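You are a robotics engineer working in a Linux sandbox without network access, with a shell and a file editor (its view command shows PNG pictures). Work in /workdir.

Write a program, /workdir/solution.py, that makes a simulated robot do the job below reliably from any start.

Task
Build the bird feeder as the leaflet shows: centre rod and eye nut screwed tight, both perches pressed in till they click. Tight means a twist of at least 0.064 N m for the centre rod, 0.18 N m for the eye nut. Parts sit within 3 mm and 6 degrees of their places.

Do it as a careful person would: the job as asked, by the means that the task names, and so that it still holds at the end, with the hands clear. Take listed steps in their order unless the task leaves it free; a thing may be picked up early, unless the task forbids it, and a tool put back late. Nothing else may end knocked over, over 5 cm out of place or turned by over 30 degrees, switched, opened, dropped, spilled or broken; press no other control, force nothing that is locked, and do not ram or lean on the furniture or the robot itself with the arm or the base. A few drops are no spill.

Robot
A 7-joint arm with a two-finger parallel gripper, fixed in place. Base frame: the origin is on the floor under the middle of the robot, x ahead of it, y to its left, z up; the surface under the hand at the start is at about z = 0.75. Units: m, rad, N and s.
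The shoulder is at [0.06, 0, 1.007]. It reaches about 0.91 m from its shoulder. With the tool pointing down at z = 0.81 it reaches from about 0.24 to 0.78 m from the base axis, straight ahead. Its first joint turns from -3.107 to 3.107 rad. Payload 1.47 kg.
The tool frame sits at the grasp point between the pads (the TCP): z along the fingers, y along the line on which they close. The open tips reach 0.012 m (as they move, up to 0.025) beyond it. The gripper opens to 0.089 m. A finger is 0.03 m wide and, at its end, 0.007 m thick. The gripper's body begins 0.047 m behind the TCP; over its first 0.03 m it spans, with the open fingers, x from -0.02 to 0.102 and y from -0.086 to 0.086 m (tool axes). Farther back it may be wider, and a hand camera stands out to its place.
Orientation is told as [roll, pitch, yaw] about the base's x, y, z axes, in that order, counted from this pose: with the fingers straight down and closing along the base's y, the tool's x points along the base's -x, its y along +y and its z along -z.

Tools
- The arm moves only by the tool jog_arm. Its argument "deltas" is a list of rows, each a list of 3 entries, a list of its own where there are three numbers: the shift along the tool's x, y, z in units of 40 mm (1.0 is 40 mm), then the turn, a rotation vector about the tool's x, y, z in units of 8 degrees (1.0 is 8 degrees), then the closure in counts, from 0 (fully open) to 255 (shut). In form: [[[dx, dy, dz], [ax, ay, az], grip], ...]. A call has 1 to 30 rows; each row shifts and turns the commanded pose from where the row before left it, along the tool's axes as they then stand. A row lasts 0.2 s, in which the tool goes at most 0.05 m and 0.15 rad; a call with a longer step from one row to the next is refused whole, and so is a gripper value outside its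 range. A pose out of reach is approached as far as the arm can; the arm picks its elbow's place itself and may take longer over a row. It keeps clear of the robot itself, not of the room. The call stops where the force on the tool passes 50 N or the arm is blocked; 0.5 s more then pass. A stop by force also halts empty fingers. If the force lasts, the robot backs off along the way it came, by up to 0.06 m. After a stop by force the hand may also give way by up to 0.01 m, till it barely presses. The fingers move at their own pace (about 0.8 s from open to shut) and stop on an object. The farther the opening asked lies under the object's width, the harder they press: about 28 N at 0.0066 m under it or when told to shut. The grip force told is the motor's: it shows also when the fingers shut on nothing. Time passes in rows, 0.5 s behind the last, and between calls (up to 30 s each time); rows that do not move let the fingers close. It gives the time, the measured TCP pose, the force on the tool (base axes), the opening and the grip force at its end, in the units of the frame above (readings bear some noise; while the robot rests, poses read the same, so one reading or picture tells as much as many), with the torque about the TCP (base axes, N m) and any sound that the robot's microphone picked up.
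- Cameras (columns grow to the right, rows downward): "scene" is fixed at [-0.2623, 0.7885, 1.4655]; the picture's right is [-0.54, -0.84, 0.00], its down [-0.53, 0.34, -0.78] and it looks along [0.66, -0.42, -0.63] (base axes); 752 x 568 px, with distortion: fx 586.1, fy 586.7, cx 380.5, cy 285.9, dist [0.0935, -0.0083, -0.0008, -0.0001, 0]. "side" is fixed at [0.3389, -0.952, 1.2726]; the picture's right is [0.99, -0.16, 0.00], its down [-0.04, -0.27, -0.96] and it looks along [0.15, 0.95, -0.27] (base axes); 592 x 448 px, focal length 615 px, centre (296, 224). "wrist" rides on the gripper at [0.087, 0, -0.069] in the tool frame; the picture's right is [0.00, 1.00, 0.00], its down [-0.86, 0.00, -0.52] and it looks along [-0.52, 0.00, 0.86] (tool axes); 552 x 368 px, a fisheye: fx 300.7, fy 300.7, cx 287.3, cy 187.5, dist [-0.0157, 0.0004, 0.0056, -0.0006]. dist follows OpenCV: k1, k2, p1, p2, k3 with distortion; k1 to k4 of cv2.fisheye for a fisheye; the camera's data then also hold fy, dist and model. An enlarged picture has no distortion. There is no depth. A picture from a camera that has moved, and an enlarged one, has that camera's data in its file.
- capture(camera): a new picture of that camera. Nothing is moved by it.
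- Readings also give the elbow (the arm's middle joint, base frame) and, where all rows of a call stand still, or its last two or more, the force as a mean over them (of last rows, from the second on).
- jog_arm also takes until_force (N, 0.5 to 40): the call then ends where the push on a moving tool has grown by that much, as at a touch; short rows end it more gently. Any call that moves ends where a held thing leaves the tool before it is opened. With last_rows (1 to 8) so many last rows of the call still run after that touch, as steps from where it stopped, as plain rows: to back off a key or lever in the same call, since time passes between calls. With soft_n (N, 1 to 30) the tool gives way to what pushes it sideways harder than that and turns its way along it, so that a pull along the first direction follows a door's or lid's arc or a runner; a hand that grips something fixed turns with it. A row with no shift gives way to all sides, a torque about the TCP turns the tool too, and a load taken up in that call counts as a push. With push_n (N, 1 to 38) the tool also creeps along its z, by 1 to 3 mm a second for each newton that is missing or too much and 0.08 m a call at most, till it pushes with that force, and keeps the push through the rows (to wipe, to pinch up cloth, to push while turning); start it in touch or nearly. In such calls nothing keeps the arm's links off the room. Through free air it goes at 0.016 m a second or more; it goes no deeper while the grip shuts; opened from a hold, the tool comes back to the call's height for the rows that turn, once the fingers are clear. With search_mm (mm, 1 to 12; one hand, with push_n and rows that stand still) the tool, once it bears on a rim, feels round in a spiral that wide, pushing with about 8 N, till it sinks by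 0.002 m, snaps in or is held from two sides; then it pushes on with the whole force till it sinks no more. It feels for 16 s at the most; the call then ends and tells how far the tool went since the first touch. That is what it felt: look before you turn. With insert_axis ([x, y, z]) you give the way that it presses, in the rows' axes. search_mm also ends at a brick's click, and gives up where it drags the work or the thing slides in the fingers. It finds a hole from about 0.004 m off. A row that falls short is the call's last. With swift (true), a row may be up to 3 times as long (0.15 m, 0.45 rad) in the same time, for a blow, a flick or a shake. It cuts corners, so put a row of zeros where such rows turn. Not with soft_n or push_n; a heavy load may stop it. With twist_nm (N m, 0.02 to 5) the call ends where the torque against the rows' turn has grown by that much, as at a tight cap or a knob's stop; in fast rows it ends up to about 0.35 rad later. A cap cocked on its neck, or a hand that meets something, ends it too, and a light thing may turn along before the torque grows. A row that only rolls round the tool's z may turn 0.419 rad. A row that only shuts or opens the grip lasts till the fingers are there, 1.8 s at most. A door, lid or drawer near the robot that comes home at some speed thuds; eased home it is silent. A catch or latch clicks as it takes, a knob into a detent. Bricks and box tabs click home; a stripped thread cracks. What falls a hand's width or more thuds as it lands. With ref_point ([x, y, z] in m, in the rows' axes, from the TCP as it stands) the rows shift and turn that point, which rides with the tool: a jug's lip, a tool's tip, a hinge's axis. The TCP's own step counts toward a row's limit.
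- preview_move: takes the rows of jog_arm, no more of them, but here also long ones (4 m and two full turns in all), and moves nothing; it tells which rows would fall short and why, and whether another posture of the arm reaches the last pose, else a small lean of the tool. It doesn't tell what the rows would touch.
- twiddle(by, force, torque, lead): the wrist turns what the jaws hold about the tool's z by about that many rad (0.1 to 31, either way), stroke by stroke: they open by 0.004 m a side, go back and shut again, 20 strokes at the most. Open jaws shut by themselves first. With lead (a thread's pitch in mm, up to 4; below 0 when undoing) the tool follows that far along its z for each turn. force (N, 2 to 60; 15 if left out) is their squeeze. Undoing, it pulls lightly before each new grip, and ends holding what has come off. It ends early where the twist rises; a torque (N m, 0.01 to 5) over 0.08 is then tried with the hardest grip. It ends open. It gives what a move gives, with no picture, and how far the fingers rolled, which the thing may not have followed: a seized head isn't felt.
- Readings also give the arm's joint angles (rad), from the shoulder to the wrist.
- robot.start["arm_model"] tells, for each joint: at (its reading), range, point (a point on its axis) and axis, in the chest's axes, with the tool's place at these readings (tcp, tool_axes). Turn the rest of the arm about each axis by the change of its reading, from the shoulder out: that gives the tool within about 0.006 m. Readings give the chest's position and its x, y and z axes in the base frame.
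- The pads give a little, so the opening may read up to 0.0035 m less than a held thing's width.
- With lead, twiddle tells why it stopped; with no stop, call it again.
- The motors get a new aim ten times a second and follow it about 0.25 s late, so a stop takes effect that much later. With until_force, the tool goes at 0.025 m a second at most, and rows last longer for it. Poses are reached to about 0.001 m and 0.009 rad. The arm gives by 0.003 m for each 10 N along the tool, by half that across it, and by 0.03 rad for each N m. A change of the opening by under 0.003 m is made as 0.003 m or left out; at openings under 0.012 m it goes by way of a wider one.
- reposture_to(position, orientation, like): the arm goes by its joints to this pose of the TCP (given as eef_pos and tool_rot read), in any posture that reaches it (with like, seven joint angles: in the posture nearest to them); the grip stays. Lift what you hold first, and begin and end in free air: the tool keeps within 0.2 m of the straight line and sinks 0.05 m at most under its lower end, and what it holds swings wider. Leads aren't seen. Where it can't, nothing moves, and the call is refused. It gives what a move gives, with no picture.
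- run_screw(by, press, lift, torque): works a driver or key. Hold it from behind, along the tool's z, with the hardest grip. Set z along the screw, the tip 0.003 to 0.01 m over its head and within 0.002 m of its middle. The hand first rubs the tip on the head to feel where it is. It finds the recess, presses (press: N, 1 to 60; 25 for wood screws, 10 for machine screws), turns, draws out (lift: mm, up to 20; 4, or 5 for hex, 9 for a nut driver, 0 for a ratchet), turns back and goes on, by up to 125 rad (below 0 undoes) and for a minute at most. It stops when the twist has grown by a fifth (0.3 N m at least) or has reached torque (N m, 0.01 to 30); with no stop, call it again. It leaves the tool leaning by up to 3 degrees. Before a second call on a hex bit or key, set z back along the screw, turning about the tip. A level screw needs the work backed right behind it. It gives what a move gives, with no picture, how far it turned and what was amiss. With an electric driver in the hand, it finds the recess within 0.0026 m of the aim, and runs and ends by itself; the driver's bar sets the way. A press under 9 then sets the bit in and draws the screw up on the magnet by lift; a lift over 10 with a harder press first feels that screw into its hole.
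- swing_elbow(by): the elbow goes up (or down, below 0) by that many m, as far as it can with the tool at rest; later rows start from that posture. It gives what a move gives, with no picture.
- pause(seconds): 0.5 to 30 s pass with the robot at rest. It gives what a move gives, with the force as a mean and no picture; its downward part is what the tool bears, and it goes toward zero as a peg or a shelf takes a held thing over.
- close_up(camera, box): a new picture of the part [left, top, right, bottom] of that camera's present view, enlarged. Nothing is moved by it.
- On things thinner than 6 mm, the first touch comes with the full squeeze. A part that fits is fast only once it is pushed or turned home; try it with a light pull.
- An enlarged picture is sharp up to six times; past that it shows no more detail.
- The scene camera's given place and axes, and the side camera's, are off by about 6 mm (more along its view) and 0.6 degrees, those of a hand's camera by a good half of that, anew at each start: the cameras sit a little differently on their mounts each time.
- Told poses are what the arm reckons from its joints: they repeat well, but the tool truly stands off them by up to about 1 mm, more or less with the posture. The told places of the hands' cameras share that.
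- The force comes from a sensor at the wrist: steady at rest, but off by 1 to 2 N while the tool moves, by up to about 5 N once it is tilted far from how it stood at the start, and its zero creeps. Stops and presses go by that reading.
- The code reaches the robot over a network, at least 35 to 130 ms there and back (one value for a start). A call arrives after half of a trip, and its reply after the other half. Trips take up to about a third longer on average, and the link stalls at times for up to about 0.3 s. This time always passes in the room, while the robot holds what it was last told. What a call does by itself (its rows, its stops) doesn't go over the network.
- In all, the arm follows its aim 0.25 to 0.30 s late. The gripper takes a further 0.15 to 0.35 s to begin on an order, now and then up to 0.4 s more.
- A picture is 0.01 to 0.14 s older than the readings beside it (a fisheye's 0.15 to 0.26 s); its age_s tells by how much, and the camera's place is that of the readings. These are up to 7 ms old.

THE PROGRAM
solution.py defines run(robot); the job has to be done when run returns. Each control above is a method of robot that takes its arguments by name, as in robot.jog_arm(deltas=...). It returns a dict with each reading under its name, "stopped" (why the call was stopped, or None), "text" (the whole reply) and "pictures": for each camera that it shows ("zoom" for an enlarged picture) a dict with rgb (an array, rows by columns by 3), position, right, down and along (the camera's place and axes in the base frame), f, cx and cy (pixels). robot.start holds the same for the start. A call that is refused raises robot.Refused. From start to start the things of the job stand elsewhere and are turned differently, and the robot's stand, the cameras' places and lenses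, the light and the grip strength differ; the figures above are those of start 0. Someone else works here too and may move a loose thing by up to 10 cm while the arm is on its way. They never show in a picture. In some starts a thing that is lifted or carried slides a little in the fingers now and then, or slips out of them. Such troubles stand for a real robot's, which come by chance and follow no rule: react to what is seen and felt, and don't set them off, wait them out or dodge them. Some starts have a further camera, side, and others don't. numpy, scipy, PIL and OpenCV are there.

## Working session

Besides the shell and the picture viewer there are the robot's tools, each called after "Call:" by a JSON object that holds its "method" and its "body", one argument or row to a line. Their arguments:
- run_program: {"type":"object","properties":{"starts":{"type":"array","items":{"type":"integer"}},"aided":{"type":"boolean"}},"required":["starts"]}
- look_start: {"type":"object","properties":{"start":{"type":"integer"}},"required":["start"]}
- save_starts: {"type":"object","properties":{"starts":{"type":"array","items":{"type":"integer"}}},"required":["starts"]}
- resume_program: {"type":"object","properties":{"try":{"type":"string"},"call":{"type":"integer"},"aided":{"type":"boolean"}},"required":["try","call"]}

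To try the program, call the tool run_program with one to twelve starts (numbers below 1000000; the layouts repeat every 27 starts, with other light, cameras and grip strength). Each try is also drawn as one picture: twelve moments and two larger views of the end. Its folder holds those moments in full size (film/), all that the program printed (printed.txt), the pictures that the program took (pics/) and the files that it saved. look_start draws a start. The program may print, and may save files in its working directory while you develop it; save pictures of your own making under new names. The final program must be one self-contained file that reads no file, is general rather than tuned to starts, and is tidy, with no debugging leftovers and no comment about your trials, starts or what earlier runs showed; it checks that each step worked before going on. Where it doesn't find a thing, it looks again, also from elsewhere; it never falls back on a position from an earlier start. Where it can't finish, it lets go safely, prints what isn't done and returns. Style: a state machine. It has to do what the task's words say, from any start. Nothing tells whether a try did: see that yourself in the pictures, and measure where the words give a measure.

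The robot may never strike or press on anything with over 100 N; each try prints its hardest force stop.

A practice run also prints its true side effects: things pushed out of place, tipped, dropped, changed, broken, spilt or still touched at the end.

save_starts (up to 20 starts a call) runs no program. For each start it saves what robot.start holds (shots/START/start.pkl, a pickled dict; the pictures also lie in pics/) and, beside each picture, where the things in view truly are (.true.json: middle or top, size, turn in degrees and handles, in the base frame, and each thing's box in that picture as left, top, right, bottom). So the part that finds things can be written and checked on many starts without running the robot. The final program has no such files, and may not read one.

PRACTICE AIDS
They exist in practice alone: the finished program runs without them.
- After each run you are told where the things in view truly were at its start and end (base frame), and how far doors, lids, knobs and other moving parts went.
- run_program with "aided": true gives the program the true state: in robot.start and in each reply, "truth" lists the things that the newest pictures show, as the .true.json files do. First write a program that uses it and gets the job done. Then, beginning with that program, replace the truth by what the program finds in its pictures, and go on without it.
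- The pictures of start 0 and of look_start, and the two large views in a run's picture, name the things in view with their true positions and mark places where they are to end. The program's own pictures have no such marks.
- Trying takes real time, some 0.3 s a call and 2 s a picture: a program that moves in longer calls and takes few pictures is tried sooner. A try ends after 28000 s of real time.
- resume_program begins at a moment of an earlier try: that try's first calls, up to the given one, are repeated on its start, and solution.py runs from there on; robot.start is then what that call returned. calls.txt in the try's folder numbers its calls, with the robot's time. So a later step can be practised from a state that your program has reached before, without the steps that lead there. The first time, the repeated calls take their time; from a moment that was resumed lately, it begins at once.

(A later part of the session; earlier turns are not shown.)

```bash
cd /workdir/dev; wc -l src/*; cat src/a_geometry.py src/b_shapes.py
```

```text
   255 src/a_geometry.py
   264 src/b_shapes.py
   230 src/c_vision.py
   216 src/d_arm.py
   178 src/e_find.py
   117 src/f_world.py
   131 src/g_eyes.py
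   131 src/h_plan.py
   581 src/i_build.py
  2103 total
"""Builds the bird feeder of the leaflet with one arm, a hand camera and a wrist force sensor.

Lengths are in mm and poses are 4 x 4 matrices; only the class Arm speaks the robot's units.
"""
import collections
import contextlib
import functools
import itertools

import cv2
import numpy as np
from scipy.ndimage import gaussian_filter1d
from scipy.optimize import least_squares
from scipy.spatial import ConvexHull
from scipy.spatial.transform import Rotation

# ----------------------------------------------------------------------------------------------
# Geometry
# ----------------------------------------------------------------------------------------------
X, Y, Z = np.eye(3)
rad = np.radians


def unit(vector):
    return np.asarray(vector, float) / (np.linalg.norm(vector) + 1e-12)


def shift(x, y=None, z=None):
    pose = np.eye(4)
    pose[:3, 3] = x if y is None else (x, y, z)
    return pose


def turn(rotation_vector):
    pose = np.eye(4)
    pose[:3, :3] = cv2.Rodrigues(np.asarray(rotation_vector, float))[0]
    return pose


def frame(origin, y_axis, z_axis):
    """The pose with this origin and z axis whose y axis is nearest to y_axis."""
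    pose = shift(origin)
    z_axis = unit(z_axis)
    x_axis = unit(np.cross(y_axis, z_axis))
    pose[:3, :3] = np.column_stack([x_axis, np.cross(z_axis, x_axis), z_axis])
    return pose


def motion(six):
    """A small motion from three shifts and a rotation vector."""
    return shift(six[:3]) @ turn(six[3:])


def inverse(pose):
    result = np.eye(4)
    result[:3, :3] = pose[:3, :3].T
    result[:3, 3] = -pose[:3, :3].T @ pose[:3, 3]
    return result


def apply(pose, points):
    return np.asarray(points, float) @ pose[:3, :3].T + pose[:3, 3]


def rotation_vector(pose):
    return Rotation.from_matrix(pose[:3, :3]).as_rotvec()


def difference(a, b):
    """The motion, as six numbers in a's axes, that takes pose a to pose b."""
    step = inverse(a) @ b
    return np.concatenate([step[:3, 3], rotation_vector(step)])


def apart(a, b):
    """The distance and the angle between two poses."""
    six = difference(a, b)
    return np.linalg.norm(six[:3]), np.linalg.norm(six[3:])


def between(a, b, share):
    return a @ motion(difference(a, b) * share)


def steps(waypoints, length, angle):
    """The poses along straight lines through the waypoints, no farther apart than this length and angle."""
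    path = [waypoints[0]]
    for start, goal in itertools.pairwise(waypoints):
        count = max(1, int(np.ceil(max(np.divide(apart(start, goal), (length, angle))) - 1e-6)))
        path += [between(start, goal, (k + 1) / count) for k in range(count)]
    return path


def raised(pose, height):
    return shift(0, 0, height) @ pose


def heading(vector):
    return np.arctan2(vector[1], vector[0])


def pointing(azimuth, slant):
    """The direction that is so far off straight down, towards an azimuth."""
    return np.array([np.cos(azimuth) * np.sin(slant), np.sin(azimuth) * np.sin(slant), -np.cos(slant)])


def about(point, rotation_vector):
    """A turn about a point."""
    return shift(point) @ turn(rotation_vector) @ shift(-np.asarray(point, float))


def angle_between(a, b):
    return np.arccos(np.clip(unit(a) @ unit(b), -1, 1))


def ring(centre, radius, axis=Z, count=24):
    angles = np.arange(count) * 2 * np.pi / count
    axes = frame(centre, Y if abs(axis[1]) < 0.9 else X, axis)
    return apply(axes, np.column_stack([np.cos(angles), np.sin(angles), 0 * angles]) * radius)


def rectangle(x, y, z, length, width):
    signs = np.array([(-1, -1, 0), (1, -1, 0), (1, 1, 0), (-1, 1, 0)])
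    return signs * (length / 2, width / 2, 0) + (x, y, z)


def ball(centre, radius):
    return np.concatenate([ring(centre, radius, axis, 8) for axis in (X, Y, Z)])


def within(points, low, high, margin):
    margin = max(margin, 0)
    return points[((points > low - margin) & (points < high + margin)).all(1)]


class Solid:
    """A convex body."""

    def __init__(self, corners):
        hull = ConvexHull(corners)
        self.corners = hull.points[hull.vertices]
        planes = np.unique(hull.equations.round(5), axis=0)
        self.normals, self.offsets = planes[:, :3], planes[:, 3]
        self.low, self.high = self.corners.min(0), self.corners.max(0)
        self.centre = (self.low + self.high) / 2
        self.radius = np.linalg.norm(self.corners - self.centre, axis=1).max()
        self.edges = [hull.points[np.delete(face, k)]
                      for index, face in enumerate(hull.simplices) for k, other in enumerate(hull.neighbors[index])
                      if index < other and hull.equations[index, :3] @ hull.equations[other, :3] < 0.9999]

    def distance(self, points):
        """A lower bound of the distance of points, negative inside."""
        return (points @ self.normals.T + self.offsets).max(1)

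    def hides(self, eye, points, skin):
        """Whether the body, grown by skin, cuts the lines from the eye to the points."""
        start = self.normals @ eye + self.offsets - skin
        slope = (points - eye) @ self.normals.T
        cut = -start / np.where(np.abs(slope) < 1e-9, 1e-9, slope)
        enter = np.where(slope <= -1e-9, cut, 0).max(1)
        leave = np.minimum(np.where(slope > -1e-9, cut, 1).min(1), 1)
        return enter < leave


class Shape:
    """A rigid thing: convex solids, and the straight and round outlines that a camera sees."""

    def __init__(self):
        self.solids, self.lines, self.tubes = [], [], []

    def loop(self, points):
        self.lines += list(zip(points, np.roll(points, -1, axis=0)))
        return self

    def hull(self, *corners):
        self.solids.append(Solid(np.concatenate(corners)))
        return self

    def prism(self, outline, sweep, drawn=True):
        outline = np.asarray(outline, float)
        if drawn:
            self.loop(outline).loop(outline + sweep)
            self.lines += list(zip(outline, outline + sweep))
        return self.hull(outline, outline + sweep)

    def box(self, x, y, z, length, width, height, drawn=True):
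        return self.prism(rectangle(x, y, z, length, width), height * Z, drawn)

    def cylinder(self, a, b, radius, ends=True):
        a, b = np.asarray(a, float), np.asarray(b, float)
        self.tubes.append((a, b, radius))
        if ends:
            self.loop(ring(a, radius, unit(b - a), 32)).loop(ring(b, radius, unit(b - a), 32))
        return self.prism(ring(a, radius, unit(b - a), 16 if radius > 5 else 8), b - a, drawn=False)

    def corners(self):
        return np.concatenate([solid.corners for solid in self.solids])

    def bounds(self):
        return self.corners.min(0), self.corners.max(0)

    @property
    def centre(self):
        return np.mean(self.bounds, axis=0)

    def cloud(self):
        """Points along the edges of the solids."""
        return np.concatenate([np.linspace(a, b, int(np.linalg.norm(b - a) / 2.5) + 2)
                               for solid in self.solids for a, b in solid.edges])

    def distance(self, points, limit):
        """The least distance of the points, counted up to the limit."""
        points = within(points, *self.bounds, limit)
        for solid in self.solids if len(points) else ():
            near = within(points, solid.low, solid.high, limit)
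            if len(near):
                limit = min(limit, solid.distance(near).min())
        return limit

    def room(self, other, pose, limit):
        """The distance to another shape that stands at this pose, counted up to the limit."""
        corners = apply(pose, other.corners)
        if (corners.min(0) > self.bounds[1] + limit).any() or (corners.max(0) < self.bounds[0] - limit).any():
            return limit
        limit = self.distance(apply(pose, other.cloud), limit)
        return other.distance(apply(inverse(pose), self.cloud), limit) if limit > 0 else limit

    def hides(self, eye, points, skin):
        hidden = np.zeros(len(points), bool)
        rays = points - eye
        rays /= np.linalg.norm(rays, axis=1, keepdims=True)
        for solid in self.solids:
            way = solid.centre - eye
            near = way @ way - (rays @ way) ** 2 < (solid.radius + 2 * abs(skin)) ** 2
            if near.any():
                hidden[near] |= solid.hides(eye, points[near], skin)
        return hidden

    def outline(self, eye):
        """The lines of the shape with the flanks of its tubes, as seen from the eye."""
        lines = list(self.lines)
        for a, b, radius in self.tubes:
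            axis = unit(b - a)
            out = eye - a - axis * ((eye - a) @ axis)
            lean = min(radius / (np.linalg.norm(out) + 1e-9), 1.0)
            if lean < 0.8:
                for side in (-1, 1):
                    flank = lean * unit(out) + side * np.sqrt(1 - lean ** 2) * np.cross(axis, unit(out))
                    lines.append((a + radius * flank, b + radius * flank))
        return np.array(lines, float)


# ----------------------------------------------------------------------------------------------
# The kit and the gripper. The board's frame lies on its top, under the middle of the feeder floor;
# x points to the rack of the trough boards. A part's frame lies in the middle of its foot.
# ----------------------------------------------------------------------------------------------
FLOOR_TOP = 18.0
TABLE_TOP = -12.0
GROOVE_LIP = 97.8
WIDE_OPEN = 88.8
SIDES = (-1, 1)
DOWN = turn(np.pi * Y)
HALF_TURN = turn(np.pi * Z)
PADS = shift(10 * Z)


def floor_shape():
    shape = Shape().box(0, 0, 0, 240, 190, FLOOR_TOP, drawn=False)
    shape.loop(rectangle(0, 0, FLOOR_TOP, 240.6, 190.6)).loop(rectangle(0, 0, FLOOR_TOP, 88.4, 36.4))
    for side in SIDES:
        shape.loop(rectangle(side * 56, 0, FLOOR_TOP, 12.4, 60.4))
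        shape.loop(rectangle(0, side * 59, FLOOR_TOP, 124.4, 6.4))
        shape.loop(ring((side * 94, 0, FLOOR_TOP), 17.2, count=36))
    return shape


def fittings_shape():
    """The racks, rests, pegs and fences on the board, and the clips on the floor."""
    shape = Shape().box(-295, -10, 0, 106, 75, 15.3).box(-295, 103, 0, 122, 58, 13.5).box(300, -115, 0, 138, 58, 11)
    shape.box(-175, 40, 0, 5, 5, 8, drawn=False)
    for side in SIDES:
        shape.box(side * 127, 0, 0, 11.6, 113.6, 8.3).box(0, side * 102, 0, 144, 11.6, 8.3)
        for other in SIDES:
            shape.box(side * 50, other * 84.2, FLOOR_TOP, 5.5, 15.9, 14)
            shape.box(310 + side * 50, -27 + other * 18, 0, 6, 17, 14, drawn=False)
    return shape


def leaflet_shape():
    """The leaflet on its easel, with the middle of its foot as origin."""
    top = 300 * np.array([0, np.sin(rad(30)), np.cos(rad(30))])
    face = np.array([(-211, 0, 0), (211, 0, 0), top + 211 * X, top - 211 * X])
    return Shape().loop(face).hull(face, face[2:] * (1, 1.3, 0))


def rod_shape():
    shape = Shape().cylinder((0, 0, 0), (0, 0, 105), 5.9).cylinder((0, 0, 105), (0, 0, 146), 3, ends=False)
    return shape.loop(ring((0, 0, 147), 2.25, count=12))


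def across_y(x, profile):
    """The outline, at this x, of which the profile gives the half with y above zero."""
    return [(x, y, z) for y, z in profile] + [(x, -y, z) for y, z in profile[::-1]]


def wedge_shape():
    return Shape().prism(across_y(-44, [(18, 0), (18, 21.5), (8, 36)]), 88 * X).loop(ring((0, 0, 36), 6.5))


def gable_shape():
    shape = Shape().prism(across_y(-6, [(45, 12), (45, 86.5), (8, 108)]), 12 * X).box(0, 0, 0, 12, 60, 12)
    for side in SIDES:
        shape.loop(np.array([(6, side * y, z) for y, z in [(32.15, 25.4), (35.85, 25.4), (35.85, 91.8), (32.15, 94)]]))
    return shape


def cup_shape():
    return Shape().cylinder((0, 0, 0), (0, 0, 32), 17).loop(ring((0, 0, 32), 15, count=32))


def roof_shape():
    shape = Shape().box(0, 0, 33, 164, 16, 24, drawn=False).loop(rectangle(0, 0, 57, 164, 16))
    for side in SIDES:
        plate = [(8, 39.2), (64, 6.7), (63.6, 0), (8, 32.8)]
        shape.prism([(-82, side * y, z) for y, z in plate], 164 * X)
        shape.lines += [((end * 82, side * 8, 39.2), (end * 82, side * 8, 57)) for end in SIDES]
    return shape.loop(ring((0, 0, 57), 3.4, count=12))


def nut_shape():
    shape = Shape().cylinder((0, 0, 0), (0, 0, 16), 9)
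    bends = ring((0, 0, 30.3), 13.6, Y, 12)
    for a, b in zip(bends, np.roll(bends, 1, axis=0)):
        shape.cylinder(a, b, 2.8, ends=False)
    return shape.loop(ring((0, 0, 0), 3, count=12))


def tip_depth(gap):
    """How far the finger tips reach beyond the tool's origin."""
    return np.sqrt(55 ** 2 - (gap / 2 - 9) ** 2) - 30.1


@functools.cache
def hand_shape(gap):
    """The gripper with its camera and the wrist, in the tool's frame."""
    shape = Shape()
    swing = turn(-X * (np.arcsin((gap / 2 - 9) / 55) + np.arcsin(9 / 55)))
    finger, knuckle = shift(0, gap / 2, tip_depth(gap)), shift(0, 35, -91) @ swing
    links = [(finger, 16, [(0, 0), (6.3, 0), (6.3, -39), (0, -39)]),
             (finger, 8, [(6, -6), (13.2, -8.3), (13.2, -40), (6, -40)]),
             (finger, 14, [(5, -40), (14, -41), (16.5, -44), (16.5, -52), (5, -52)]),
             (finger, 10, [(11, -41), (13, -41), (25, -55), (32, -57), (32, -67), (20, -67)]),
             (knuckle, 6, [(-14, 58), (16, 55), (17, 49), (7, 0), (-7, 0)]),
             (shift(0, 20, -76) @ swing, 14, [(-14, 54), (-4, 54), (6, 0), (-6, 0)])]
    for pose, half_width, profile in links:
        outline = apply(pose, [(-half_width, y, z) for y, z in profile])
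        for side in SIDES:
            shape.prism(outline * (1, side, 1), 2 * half_width * X, drawn=False)
    shape.hull(rectangle(4.5, 0, -47, 49, 104), rectangle(0, 0, -155, 74, 104))
    shape.box(-43.5, 0, -120, 23, 60, 40, drawn=False)
    shape.hull(rectangle(92, 0, -66, 34, 26), rectangle(92, 0, -100, 34, 26), rectangle(37, 0, -122, 6, 26))
    shape.hull(ring((0, 0, -155), 54, count=8), ring((0, 0, -215), 54, count=8))
    return shape.hull(ring((0, 0, -215), 54, count=8), ring((0, 0, -250), 90, count=8), ring((0, 0, -330), 90, count=8))


FLOOR, FITTINGS, LEAFLET = floor_shape(), fittings_shape(), leaflet_shape()
BOARD = Shape().box(0, -5, TABLE_TOP, 820, 330, -TABLE_TOP)


Grip = collections.namedtuple("Grip", "pose width cost skew", defaults=[np.eye(4)])


def grips(across, width, point, lean=0, depth=0.0, aside=0.0, cost=0.0):
    """The two tool poses, in a part's frame, whose pads close along `across` on a point.

    The point lies `depth` behind the tips and `aside` off the pads' middle. Without lean (degrees), the
    fingers point down the part's z, or along its x if they close along z.
    """
    upright = frame(point, across, -Z if abs(across[2]) < 0.5 else X)
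    pose = upright @ turn(Y * rad(lean)) @ shift(aside, 0, depth - tip_depth(width))
    return [Grip(pose, width, cost), Grip(pose @ HALF_TURN, width, cost)]


def corner_grips(across, width, corner, lean, cost=0.0):
    """Grips by the place of the pads' lowest corner, or without lean by the middle of their tips."""
    return grips(across, width, corner, lean, aside=16 * np.sign(lean), cost=cost)


def joined(lists):
    return [item for items in lists for item in items]


class Kind:
    """A sort of part: its shape and colour, the turns that leave it alike, how it rests, and its grips."""

    def __init__(self, shape, colour, twins, rests, grips):
        self.shape, self.colour, self.twins, self.grips = shape, colour, twins, grips
        self.rests = [raised(rest, -apply(rest, shape.corners)[:, 2].min()) for rest in rests]

    def headings(self, rest, count):
        """A resting pose turned about the vertical, in all the ways that differ."""
        poses = []
        for pose in turns_about(Z, count):
            if not any(self.error(pose @ rest, other)[1] < 0.01 for other in poses):
                poses.append(pose @ rest)
        return poses

    def error(self, pose, place):
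        """How far the part's middle is from that of a place, and how much it is turned from it."""
        likeness = max(np.trace(place[:3, :3].T @ pose[:3, :3] @ twin[:3, :3]) for twin in self.twins)
        distance = np.linalg.norm(apply(pose, self.shape.centre) - apply(place, self.shape.centre))
        return distance, np.arccos(np.clip((likeness - 1) / 2, -1, 1))


def turns_about(axis, count):
    return [turn(axis * 2 * np.pi * k / count) for k in range(count)]


UPRIGHT, ON_SIDE = np.eye(4), turn(X * rad(90))

ROD = Kind(rod_shape(), "grey", turns_about(Z, 24), [UPRIGHT], grips(Y, 12, (0, 0, 80)))

WEDGE_RESTS = [UPRIGHT, turn(-Y * rad(90)), ON_SIDE, turn(X * rad(124.6)), DOWN]
WEDGE = Kind(wedge_shape(), "wood", turns_about(Z, 2), WEDGE_RESTS, joined(
    [corner_grips(Y, 36, (x, 0, 6.5), lean, cost=x / 60) for x in (22, 30, 37) for lean in (15, 25, 35, 45)]
    + [grips(Y, 36, (x, 0, 6), cost=x / 40) for x in (0, 25)]
    + [grips(Y, 36, (x, 0, 14), lean, depth=6, cost=1) for x, lean in ((24, 70), (24, 90), (24, 135), (0, 180))]
    + [grips(Z, 36, (x, 0, 18), side * lean, depth=depth, cost=1)
       for side in SIDES for x, lean, depth in ((-24, 45, 4), (-24, 60, 4), (0, 90, 2), (0, 90, 8))]))

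GABLE = Kind(gable_shape(), "wood", [UPRIGHT], [UPRIGHT], joined(
    grips(X, 12, (0, y, z), lean, cost=abs(y) / 60 + (z - 80) / 30)
    for y in (-18, 0, 18) for z in (80, 86, 92) for lean in (-20, 0, 20)))

PANE = Kind(Shape().box(0, 0, 0, 107, 3, 60), "blue", turns_about(Z, 2), [UPRIGHT], joined(
    corner_grips(Y, 3, (x, 0, z), lean, cost=abs(x) / 60 + (z - 40) / 20)
    for x in (0, 14, 22, 28) for z in (40, 45, 50) for lean in (0, 12, 24, 36)))

TROUGH = Kind(Shape().box(0, 0, 0, 124, 6, 28), "green", turns_about(Z, 2), [UPRIGHT], joined(
    grips(Y, 6, (x, 0, 10 + 16 * np.sin(rad(lean))), lean, cost=(x - 66) / 4)
    for x in (66, 68, 70) for lean in (15, 20, 25, 30)))

OTHER_END = shift(0, 0, 32) @ DOWN
CUP = Kind(cup_shape(), "gold", turns_about(Z, 24), [UPRIGHT, ON_SIDE, DOWN], joined(
    [grips(Y, 34, (0, 0, 14))]
    + [corner_grips(Y, 34, (x, 0, 11.5), lean, cost=0.3)
       for x, lean in ((15, 15), (13, 28), (11, 36), (8, 45), (5, 54), (3, 62))]
    + [grips(Y, 34, (0, 0, 16), lean, depth=depth) for lean, depth in ((90, 9), (135, 4), (180, 4))]
    + [grips(Z, 32, (0, 0, 16), depth=9, cost=0.5)]))

PERCH = Kind(Shape().cylinder(-85 * X, 85 * X, 4.5), "wood",
             [half @ roll for half in turns_about(Z, 2) for roll in turns_about(X, 36)], [UPRIGHT],
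             grips(Y, 9, (0, 0, 0), depth=6) + grips(Y, 9, (0, 0, 0), depth=3.5, cost=1))
FINGERTIPS = grips(X, 0, (0, 0, 0), depth=-4.5) + grips(Y, 0, (0, 0, 0), depth=-4.5, cost=2)

ROOF = Kind(roof_shape(), "green", turns_about(Z, 2), [UPRIGHT], [
    grip._replace(skew=about(41.5 * Z, X * rad(skew)))
    for x in (0, 20, 40, 60) for lean in (0, 12, 24, 36) for skew in (0, -7, 7, -14, 14)
    for grip in corner_grips(Y, 16, (x, 0, 41.5), lean, cost=x / 40 + abs(skew) / 2)])

NUT_RESTS = [UPRIGHT, turn(X * rad(102.5)), ON_SIDE] + [ON_SIDE @ turn(Z * rad(side * 27)) for side in SIDES]
NUT = Kind(nut_shape(), "gold", turns_about(Z, 2), NUT_RESTS, joined(
    [grips(Y, 5.6, (0, 0, 19))]
    + [grips(X, 32.8, (0, 0, 30.3), lean, depth=edge, aside=edge - 16, cost=5 - edge)
       for lean in (35, 42, 50, 58, 65) for edge in (3.2, 4, 5)]
    + [grips((np.cos(roll), np.sin(roll), 0), 18, (0, 0, -3), 90, depth=3.5) for roll in rad([-15, 0, 15])]))


class Part:
    """One part: where it is to end, and where it is thought to be, both in the board's frame.

    On its way down it can first touch at `entry` above its place, and it is let go at `release` above it.
    A part with a thread is tight at `twist`, in N m.
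    """

    def __init__(self, name, kind, place, entry, release=0.0, rack=None, twist=0.0):
        self.name, self.kind, self.shape = name, kind, kind.shape
        self.place, self.release, self.rim, self.twist = place, release, entry - release, twist
        self.pose = self.rack = rack
        self.fast = not twist and kind is not PERCH
        self.fitted = self.doubted = False

    def offset(self):
        return apply(self.pose, self.shape.centre) - apply(self.place, self.shape.centre)

    def near(self, pose, seat):
        """Whether a pose is about that of a seat, which is the part's place or its rack."""
        return seat is not None and np.less(self.kind.error(pose, seat), (20, np.inf if self.twist else rad(12))).all()

    def engaged(self):
        """Whether it has been put on its thread or its clips."""
        return np.linalg.norm(self.offset()[:2]) < 4 and self.offset()[2] < self.release + 3

    def sits(self):
        distance, angle = self.kind.error(self.pose, self.place)
        return distance < 2.4 and angle < rad(5)


def kit():
    """The parts in the leaflet's order."""
    return [Part("centre rod", ROD, shift(0, 0, 6.5), 15, 6, rack=shift(-175, -105, 0), twist=0.064),
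            Part("seed wedge", WEDGE, shift(0, 0, 6), 147, 7),
            Part("first gable wall", GABLE, shift(56, 0, 6) @ HALF_TURN, 12, rack=shift(-255, -10, 4) @ HALF_TURN),
            Part("second gable wall", GABLE, shift(-56, 0, 6), 12, rack=shift(-335, -10, 4)),
            Part("first pane", PANE, shift(0, 34, 32), 69, rack=shift(-295, 83, 4)),
            Part("second pane", PANE, shift(0, -34, 32), 69, rack=shift(-295, 123, 4)),
            Part("first trough board", TROUGH, shift(0, 59, 6), 12, 5, rack=shift(300, -95, 4)),
            Part("second trough board", TROUGH, shift(0, -59, 6), 12, 5, rack=shift(300, -135, 4)),
            Part("first seed cup", CUP, shift(94, 0, 6), 12, 1),
            Part("second seed cup", CUP, shift(-94, 0, 6), 12, 1),
            Part("first perch", PERCH, shift(0, 84.2, 30.5), 6.5, 3.5, rack=shift(310, -9, 12.5)),
            Part("second perch", PERCH, shift(0, -84.2, 30.5), 6.5, 3.5, rack=shift(310, -45, 12.5)),
            Part("roof", ROOF, shift(0, 0, 82.3), 38),
            Part("eye nut", NUT, shift(0, 0, 139.5), 14, 6, twist=0.18)]
```

```bash
cd /workdir/dev; cat src/c_vision.py src/d_arm.py
```

```text
# ----------------------------------------------------------------------------------------------
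# Fitting shapes to pictures
# ----------------------------------------------------------------------------------------------
class View:
    """A picture without distortion, the pose of its camera, and the things that block its sight."""

    def __init__(self, picture, correction=np.eye(4), blockers=()):
        self.rgb, self.focal, self.centre = picture["rgb"], picture["f"], np.array([picture["cx"], picture["cy"]])
        if "dist" in picture:
            self.straighten(picture)
        self.told = frame(np.array(picture["position"]) * 1000, picture["down"], picture["along"])
        self.pose = self.told @ correction
        self.blockers = list(blockers)
        self.size = np.array(self.rgb.shape[1::-1])
        self.smooth = cv2.GaussianBlur(self.rgb.astype(np.float32), (0, 0), 0.8)
        self.tones = np.log(self.smooth + 25)

    def straighten(self, picture):
        fisheye = picture.get("model") == "fisheye"
        size = np.array(self.rgb.shape[1::-1])
        lens = np.array([[self.focal, 0, self.centre[0]], [0, picture["fy"], self.centre[1]], [0, 0, 1]])
        if fisheye:
            self.centre, rest = self.focal * np.tan(np.array([self.centre, size - self.centre]) / self.focal)
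            size = (self.centre + rest).astype(int)
        flat = np.array([[self.focal, 0, self.centre[0]], [0, self.focal, self.centre[1]], [0, 0, 1]])
        maps = (cv2.fisheye if fisheye else cv2).initUndistortRectifyMap(
            lens, np.array(picture["dist"], float), np.eye(3), flat, size.tolist(), cv2.CV_32FC1)
        self.rgb = cv2.remap(self.rgb, *maps, cv2.INTER_LINEAR, borderMode=cv2.BORDER_REPLICATE)

    @property
    def eye(self):
        return self.pose[:3, 3]

    def project(self, points):
        local = apply(inverse(self.pose), points)
        return local[..., :2] / np.maximum(local[..., 2:], 1.0) * self.focal + self.centre

    def shows(self, pixels, margin=0):
        return ((pixels >= margin) & (pixels <= self.size - 1 - margin)).all(-1)

    def colours(self, points):
        """The colours that the picture has at these points; nan where it does not show them."""
        pixels = self.project(points)
        columns, rows = np.moveaxis(np.clip(pixels.round(), 0, self.size - 1).astype(int), -1, 0)
        return np.where(self.shows(pixels)[..., None], self.smooth[rows, columns], np.nan)

    def rays(self, pixels):
        flat = (np.asarray(pixels, float) - self.centre) / self.focal
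        return np.concatenate([flat, np.ones_like(flat[..., :1])], -1) @ self.pose[:3, :3].T

    def on_level(self, pixels, height):
        """Where the rays through these pixels meet a level plane."""
        rays = self.rays(pixels)
        return self.eye + rays * ((height - self.eye[2]) / np.minimum(rays[..., 2:], -1e-3))

    def hidden(self, points, others=(), skin=1.0):
        hidden = np.zeros(len(points), bool)
        for shape, pose in [*self.blockers, *others]:
            back = inverse(pose)
            hidden |= shape.hides(apply(back, self.eye), apply(back, points), skin)
        return hidden

    def silhouette(self, shape, pose):
        mask = np.zeros(self.rgb.shape[:2], np.uint8)
        place = inverse(self.pose) @ pose
        for solid in shape.solids:
            corners = apply(place, solid.corners)
            corners = corners[corners[:, 2] > 8]
            if len(corners) > 2:
                pixels = np.clip(corners[:, :2] / corners[:, 2:] * self.focal + self.centre, -8000, 8000)
                cv2.fillConvexPoly(mask, cv2.convexHull((4 * pixels).round().astype(np.int32)), 1, shift=2)
        return mask

    def tint(self, colour):
        """How much each pixel has of a colour, from 0 to 1."""
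        red, green, blue = np.moveaxis(np.log(self.smooth + 6), -1, 0)
        warm, yellow = red - green, green - blue
        margins = {"wood": [warm + yellow - 0.55, 2 * (warm - 0.14), 0.6 * warm + 0.45 - yellow],
                   "gold": [yellow - 0.6 * warm - 0.45, warm + 0.12],
                   "green": [yellow - warm - 0.55, -warm - 0.2],
                   "blue": [2 * (0.04 - yellow), -2 * warm],
                   "grey": [3 * (0.1 - np.abs(warm)), 3 * (0.12 - np.abs(yellow))]}[colour]
        return np.clip(0.5 + np.min(margins, axis=0) / 0.2, 0, 1)

    def reduced(self, focal):
        """The same view with no longer a focal length than this."""
        scale = min(1.0, focal / self.focal)
        rgb = cv2.resize(self.rgb, None, fx=scale, fy=scale, interpolation=cv2.INTER_AREA)
        cx, cy = (self.centre + 0.5) * scale - 0.5
        return View({"rgb": rgb, "f": self.focal * scale, "cx": cx, "cy": cy, "position": self.eye / 1000,
                     "down": self.pose[:3, 1], "along": self.pose[:3, 2]}, blockers=self.blockers)


Sighting = collections.namedtuple("Sighting", "pose share length")


def support(sighting):
    """By how much of its outline a sighting has found more edges than chance would give."""
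    return (sighting.share - 0.35) * sighting.length


def nudged(pose, six, pivot):
    """A pose after a small motion that is told in the axes of a pivot, which rides with it."""
    return pose @ pivot @ motion(six) @ inverse(pivot)


class Probes:
    """Short scans across the visible outlines of a shape, and the edges that they meet."""

    SPACING = 7.0
    FAINT = 0.018

    def __init__(self, shape, pose, view, others, span, pivot=np.eye(4)):
        self.span = span
        eye = apply(inverse(pose), view.eye)
        lines = shape.outline(eye)
        ends = view.project(apply(pose, lines))
        counts = np.clip(np.linalg.norm(ends[:, 1] - ends[:, 0], axis=1) / self.SPACING, 1, 150).astype(int)
        index = np.repeat(np.arange(len(lines)), counts)
        share = np.concatenate([(np.arange(count) + 0.5) / count for count in counts])[:, None]
        points = lines[index, 0] * (1 - share) + lines[index, 1] * share
        pixels = view.project(apply(pose, points))
        keep = view.shows(pixels, 3)
        if keep.any():
            keep[keep] = ~shape.hides(eye, points[keep], -0.25) & ~view.hidden(apply(pose, points[keep]), others, 0.3)
        self.points, self.pixels, index = points[keep], pixels[keep], index[keep]
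        along = ends[index, 1] - ends[index, 0]
        length = np.linalg.norm(along, axis=1, keepdims=True) + 1e-9
        self.worth = np.minimum(length[:, 0] / self.SPACING, 1.0)
        along /= length
        self.across = along[:, ::-1] * (1, -1)
        self.slopes = np.zeros((len(index), 6))
        for k, step in enumerate(np.diag([0.01] * 3 + [1e-4] * 3)):
            moved = view.project(apply(nudged(pose, step, pivot), self.points))
            self.slopes[:, k] = ((moved - self.pixels) * self.across).sum(1) / step[k]
        self.strength = self.scan(view, along) if len(index) else np.zeros((0, 2 * span + 1))

    def scan(self, view, along):
        steps = np.arange(-self.span - 1, self.span + 2)[None, :, None]
        profile = 0
        for side in (-2.5, 0, 2.5):
            where = ((self.pixels + side * along)[:, None] + steps * self.across[:, None]).astype(np.float32)
            profile += cv2.remap(view.tones, where, None, cv2.INTER_LINEAR, borderMode=cv2.BORDER_REPLICATE) / 3
        change = (profile[:, 2:] - profile[:, :-2]) / 2
        grey = change.mean(2, keepdims=True)
        return np.sqrt(grey[..., 0] ** 2 + 4 * ((change - grey) ** 2).mean(2))

    def peaks(self):
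        """For each scan, how much of an edge each pixel is, from 0 to 1."""
        strength = np.pad(self.strength, ((0, 0), (1, 1)), mode="edge")
        top = (self.strength > strength[:, :-2]) & (self.strength >= strength[:, 2:])
        return top * self.strength ** 2 / (self.strength ** 2 + self.FAINT ** 2) * self.worth[:, None]

    def nearest(self, width):
        """The offset of the edge that each scan meets near its middle, and its weight."""
        peaks = self.peaks()
        steps = np.arange(-self.span, self.span + 1)
        best = np.clip((peaks * self.strength ** 0.5 * np.exp(-0.5 * (steps / width) ** 2)).argmax(1),
                       1, 2 * self.span - 1)
        rows = np.arange(len(best))
        low, mid, high = (self.strength[rows, best + k] for k in (-1, 0, 1))
        fine = np.clip(0.5 * (low - high) / np.minimum(low - 2 * mid + high, -1e-9), -0.5, 0.5)
        return steps[best] + fine, peaks[rows, best]


def search_edges(probes, spread, tries=2500):
    """The motion within the spread that puts the most scans on an edge."""
    span = probes[0].span
    peaks = np.concatenate([probe.peaks() for probe in probes])
    slopes = np.concatenate([probe.slopes for probe in probes])
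    thin = len(peaks) // 500 + 1
    peaks, slopes = np.pad(peaks[::thin], ((0, 0), (1, 1))), slopes[::thin]
    rows = np.arange(len(peaks))
    chance = np.random.default_rng(0)
    moves, scale, blur = np.zeros((1, 6)), 0.5, max(span / 9, 1.2)
    while True:
        blurred = gaussian_filter1d(peaks, blur, axis=1, mode="constant") * blur * 2.5
        blurred = np.tanh(1.3 * blurred)
        blurred[:, [0, -1]] = 0
        fresh = moves[chance.integers(len(moves), size=tries)] + chance.normal(size=(tries, 6)) * spread * scale
        moves = np.concatenate([moves, np.clip(fresh, -1.3 * spread, 1.3 * spread)])
        columns = np.clip(np.rint(moves @ slopes.T).astype(int) + span + 1, 0, 2 * span + 2)
        score = blurred[rows, columns].mean(1) - 0.008 * ((moves / (spread + 1e-9)) ** 2).sum(1)
        moves = moves[np.argsort(-score)[:20]]
        scale, blur, tries = scale * 0.4, max(blur * 0.6, 1.2), 800
        if scale < 0.02:
            return moves[0]


def fit(shape, pose, views, spread, others=(), pivot=np.eye(4), search=True):
    """Moves a shape, by about the spread (mm and degrees, about the pivot), till its outlines lie on edges.

    Returns the pose, the share of the visible outline that found an edge, and the length of that outline.
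    """
    spread = np.concatenate([spread[:3], rad(spread[3:])])
    start = pose
    if not views:
        return Sighting(pose, 0.0, 0.0)
    if search:
        probes = [Probes(shape, pose, view, others, 2, pivot) for view in views]
        sway = np.concatenate([np.linalg.norm(probe.slopes * spread, axis=1) for probe in probes])
        if len(sway) < 10:
            return Sighting(pose, 0.0, 0.0)
        span = int(np.clip(np.percentile(sway, 90) * 1.1, 5, 110))
        probes = [Probes(shape, pose, view, others, span, pivot) for view in views]
        pose = nudged(pose, search_edges(probes, spread), pivot)
    stiffness = 1 / (spread + 1e-6) ** 2
    for width in (3.0, 2.0, 1.5, 1.2, 1.2):
        probes = [Probes(shape, pose, view, others, 6, pivot) for view in views]
        if sum(len(probe.points) for probe in probes) < 10:
            return Sighting(pose, 0.0, 0.0)
        offsets, weights = np.concatenate([probe.nearest(width) for probe in probes], axis=1)
        slopes = np.concatenate([probe.slopes for probe in probes])
        step = settle(slopes, offsets, weights, 0.6 * width, stiffness, difference(start @ pivot, pose @ pivot))
        pose = nudged(pose, step, pivot)
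    found = weights * np.exp(-0.5 * ((offsets - slopes @ step) / 1.5) ** 2)
    length = sum(probe.worth.sum() for probe in probes)
    return Sighting(pose, found.sum() / length, length)


def settle(slopes, offsets, weights, width, stiffness, strayed):
    """The step that best explains the offsets, heedless of outliers and drawn back to where it began."""
    step = np.zeros(len(stiffness))
    for _ in range(4):
        trust = weights / (1 + ((offsets - slopes @ step) / width) ** 2) ** 2
        step = np.linalg.solve(slopes.T * trust @ slopes + np.diag(stiffness),
                               slopes.T * trust @ offsets - stiffness * strayed)
    return step


# ----------------------------------------------------------------------------------------------
# The arm
# ----------------------------------------------------------------------------------------------
class Setback(Exception):
    """A step did not go as planned."""


class Lost(Setback):
    """A part is not where it was thought to be."""


class Kinematics:
    """The arm's joint model, for telling which poses it reaches and how the wrist has to turn."""

    def __init__(self, start):
        model = start["arm_model"]
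        chest = shift(np.array(start["chest position"]) * 1000)
        chest[:3, :3] = np.array(start["chest axes"]).T
        self.zero = np.array(model["at"])
        self.low, self.high = np.array(model["range"]).T
        self.points = apply(chest, np.array(model["point"]) * 1000)
        self.axes = np.array([unit(chest[:3, :3] @ axis) for axis in model["axis"]])
        self.tool = chest @ frame(np.array(model["tcp"]) * 1000, *model["tool_axes"][1:])

    def forward(self, joints):
        """The tool's pose, and how it moves with each joint."""
        pose = np.eye(4)
        points, axes = np.empty((2, 7, 3))
        for k in range(7):
            points[k], axes[k] = apply(pose, self.points[k]), pose[:3, :3] @ self.axes[k]
            step = turn(self.axes[k] * (joints[k] - self.zero[k]))
            step[:3, 3] = self.points[k] - step[:3, :3] @ self.points[k]
            pose = pose @ step
        pose = pose @ self.tool
        return pose, np.vstack([np.cross(axes, pose[:3, 3] - points).T / 300, axes.T])

    def solve(self, pose, seed=None):
        """Joint angles with the elbow up that reach the pose with room to spare, or None."""
        if seed is None:
            bearing = heading(pose[:3, 3] - 250 * pose[:3, 2] - self.points[0])
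            seed = np.array([bearing, 0.4, 0, 1.5, 0, 1.1, 0])
            seed[6] = rotation_vector(inverse(self.forward(seed)[0]) @ pose)[2]
        joints = np.array(seed, float)
        moving = [0, 1, 3, 4, 5, 6]
        for _ in range(30):
            now, slopes = self.forward(joints)
            error = np.concatenate([(pose - now)[:3, 3] / 300, cv2.Rodrigues(pose[:3, :3] @ now[:3, :3].T)[0][:, 0]])
            if np.linalg.norm(error) < 1e-3:
                joints[6] = (joints[6] + np.pi) % (2 * np.pi) - np.pi
                roomy = (joints > self.low + 0.1).all() and (joints < self.high - 0.1).all()
                return joints if roomy and joints[3] > 0.6 and abs(joints[4]) < 2.0 else None
            slopes = slopes[:, moving]
            step = np.linalg.solve(slopes.T @ slopes + 1e-3 * np.eye(6), slopes.T @ error)
            joints[moving] += step * min(1.0, 0.5 / np.abs(step).max())
        return None


class Arm:
    """Moves the tool to poses and keeps the newest readings."""

    ROW_SHIFT, ROW_TURN, ROWS = 40.0, rad(8), 30

    def __init__(self, robot):
        self.robot = robot
        self.reply = robot.start
        self.kinematics = Kinematics(robot.start)
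        self.aim = self.pose
        self.closure = 0
        self.still = True
        self.snapped = False

    @property
    def pose(self):
        pose = shift(np.array(self.reply["eef_pos"]) * 1000)
        pose[:3, :3] = Rotation.from_euler("xyz", self.reply["tool_rot"]).as_matrix()
        return pose @ DOWN

    @property
    def gap(self):
        return self.reply["finger_gap"] * 1000

    @property
    def force(self):
        return np.array(self.reply.get("mean force", self.reply["wrist_force"]))

    @property
    def twist(self):
        return np.array(self.reply["moment"]) @ self.pose[:3, 2]

    @property
    def joints(self):
        return np.array(self.reply["joint angles"])

    def body(self):
        """The upper arm, the forearm and the hand, as shapes with their poses."""
        shoulder, elbow = self.kinematics.points[0], np.array(self.reply["elbow"]) * 1000
        links = Shape().cylinder(shoulder, elbow, 65).cylinder(elbow, apply(self.pose, -290 * Z), 70)
        return [(links, np.eye(4)), (hand_shape(round(self.gap)), self.pose)]

    def call(self, control, **arguments):
        try:
            self.reply = getattr(self.robot, control)(**arguments)
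        except self.robot.Refused as refusal:
            raise Setback(f"{control} was refused: {refusal}") from refusal
        heard = " ".join(line for line in self.reply["text"].splitlines() if line.startswith("heard"))
        self.snapped |= "snap" in heard or "click" in heard
        if heard: trace(heard)
        if "left the tool" in (self.reply["stopped"] or ""):
            self.aim, self.still = self.pose, False
            raise Lost("it slipped out of the fingers")
        return self.reply["stopped"]

    def follow(self, waypoints, step=35.0, swing=0.13, **options):
        """Goes straight from waypoint to waypoint. Returns why it stopped early, or None."""
        path = steps([self.aim, *waypoints], step, swing)
        for first in range(0, len(path) - 1, self.ROWS):
            piece = path[first:first + self.ROWS + 1]
            moves = [difference(a, b) for a, b in itertools.pairwise(piece)]
            rows = [[(move[:3] / self.ROW_SHIFT).tolist(), (move[3:] / self.ROW_TURN).tolist(), self.closure]
                    for move in moves]
            stopped = self.call("jog_arm", deltas=rows, **options)
            self.aim = piece[-1]
            self.still = apart(piece[-2], piece[-1])[0] + 100 * apart(piece[-2], piece[-1])[1] < 0.1
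            if stopped:
                self.aim = self.nearest_on(piece)
                return stopped
        return None

    def nearest_on(self, path):
        """Where on a path that was cut short the commanded pose has stayed."""
        pose = self.pose
        poses = [between(a, b, share) for a, b in itertools.pairwise(path) for share in np.linspace(0, 1, 21)]
        nearest = min(poses, key=lambda other: np.dot(apart(pose, other), (1, 100)))
        return nearest if np.dot(apart(pose, nearest), (1, 100)) < 4 else pose

    def move(self, *waypoints, step=35.0, **options):
        """Goes through free air."""
        stopped = self.follow(waypoints, step, **options)
        if stopped:
            raise Setback(f"the arm was stopped: {stopped}")
        distance, angle = apart(self.pose, self.aim)
        if distance > 1.5 or angle > 0.014:
            self.aim = self.pose
            if self.follow(waypoints[-1:], step, **options) or apart(self.pose, waypoints[-1])[0] > 4:
                self.aim = self.pose
                raise Setback("the arm does not reach its aim")

    def over(self, pose, height):
        """The pose so high over this one, or as high as the arm reaches."""
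        while height > 0 and self.kinematics.solve(raised(pose, height)) is None:
            height -= 5 if height < 40 else 15
        return raised(pose, max(height, 0))

    def rise(self, height):
        self.move(self.over(self.aim, height), step=6)

    def rest(self, rows=2, **options):
        return self.follow([self.aim] * rows, **options)

    def calm(self):
        """Lets the arm come to rest, for a picture or a reading."""
        if not self.still:
            self.rest(2)

    def trim(self):
        """Takes the measured pose as the commanded one; only in free air."""
        self.calm()
        self.aim = self.pose

    def feel_for_hole(self, reach):
        """Presses down and feels round in a spiral till what is held sinks in."""
        self.call("jog_arm", deltas=[[[0, 0, 0], [0, 0, 0], self.closure]] * 3, push_n=10, search_mm=reach,
                  insert_axis=(-self.pose[2, :3]).tolist())
        self.aim = self.pose

    def closure_for(self, gap):
        """Sets the opening that the next rows ask for."""
        self.closure = int(np.clip(round(255 * (1 - gap / WIDE_OPEN)), 0, 255))

    def set_gap(self, gap):
        self.closure_for(gap)
        self.rest(1)

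    def untwist(self):
        """Brings an elbow that has drifted aside back over the arm, with the tool staying where it is."""
        pose = self.aim
        while abs(self.joints[2]) > 0.4:
            twist = self.joints[2]
            seed = self.joints - np.clip(twist, -0.5, 0.5) * np.array([-1, 0, 1, 0, 0, 0, 0])
            joints = self.kinematics.solve(pose, seed)
            if joints is None or abs(joints - self.joints).max() > 1.2:
                return
            stopped = self.call("reposture_to", position=(pose[:3, 3] / 1000).tolist(), like=joints.tolist(),
                                orientation=Rotation.from_matrix((pose @ DOWN)[:3, :3]).as_euler("xyz").tolist())
            self.aim, self.still = self.pose, False
            if stopped:
                raise Setback(f"the arm was stopped: {stopped}")
            if abs(self.joints[2]) > abs(twist) - 0.1:
                return

    def route(self, start, goal):
        """A straight way on which the tool turns as the joints allow."""
        first, last = self.kinematics.solve(start), self.kinematics.solve(goal)
        if last is None:
            raise Setback("a pose is out of reach")
        first = self.joints if first is None else first
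        first[6] += 2 * np.pi * round((self.joints[6] - first[6]) / (2 * np.pi)) * (start is self.aim)
        count = int(max(apart(start, goal)[0] / 35, np.abs(last - first)[4:].max() / 0.12)) + 1
        way = []
        for share in np.arange(1, count) / count:
            pose = self.kinematics.forward(first + share * (last - first))[0]
            pose[:3, 3] = start[:3, 3] + share * (goal - start)[:3, 3]
            way.append(pose)
        return way + [goal]
```

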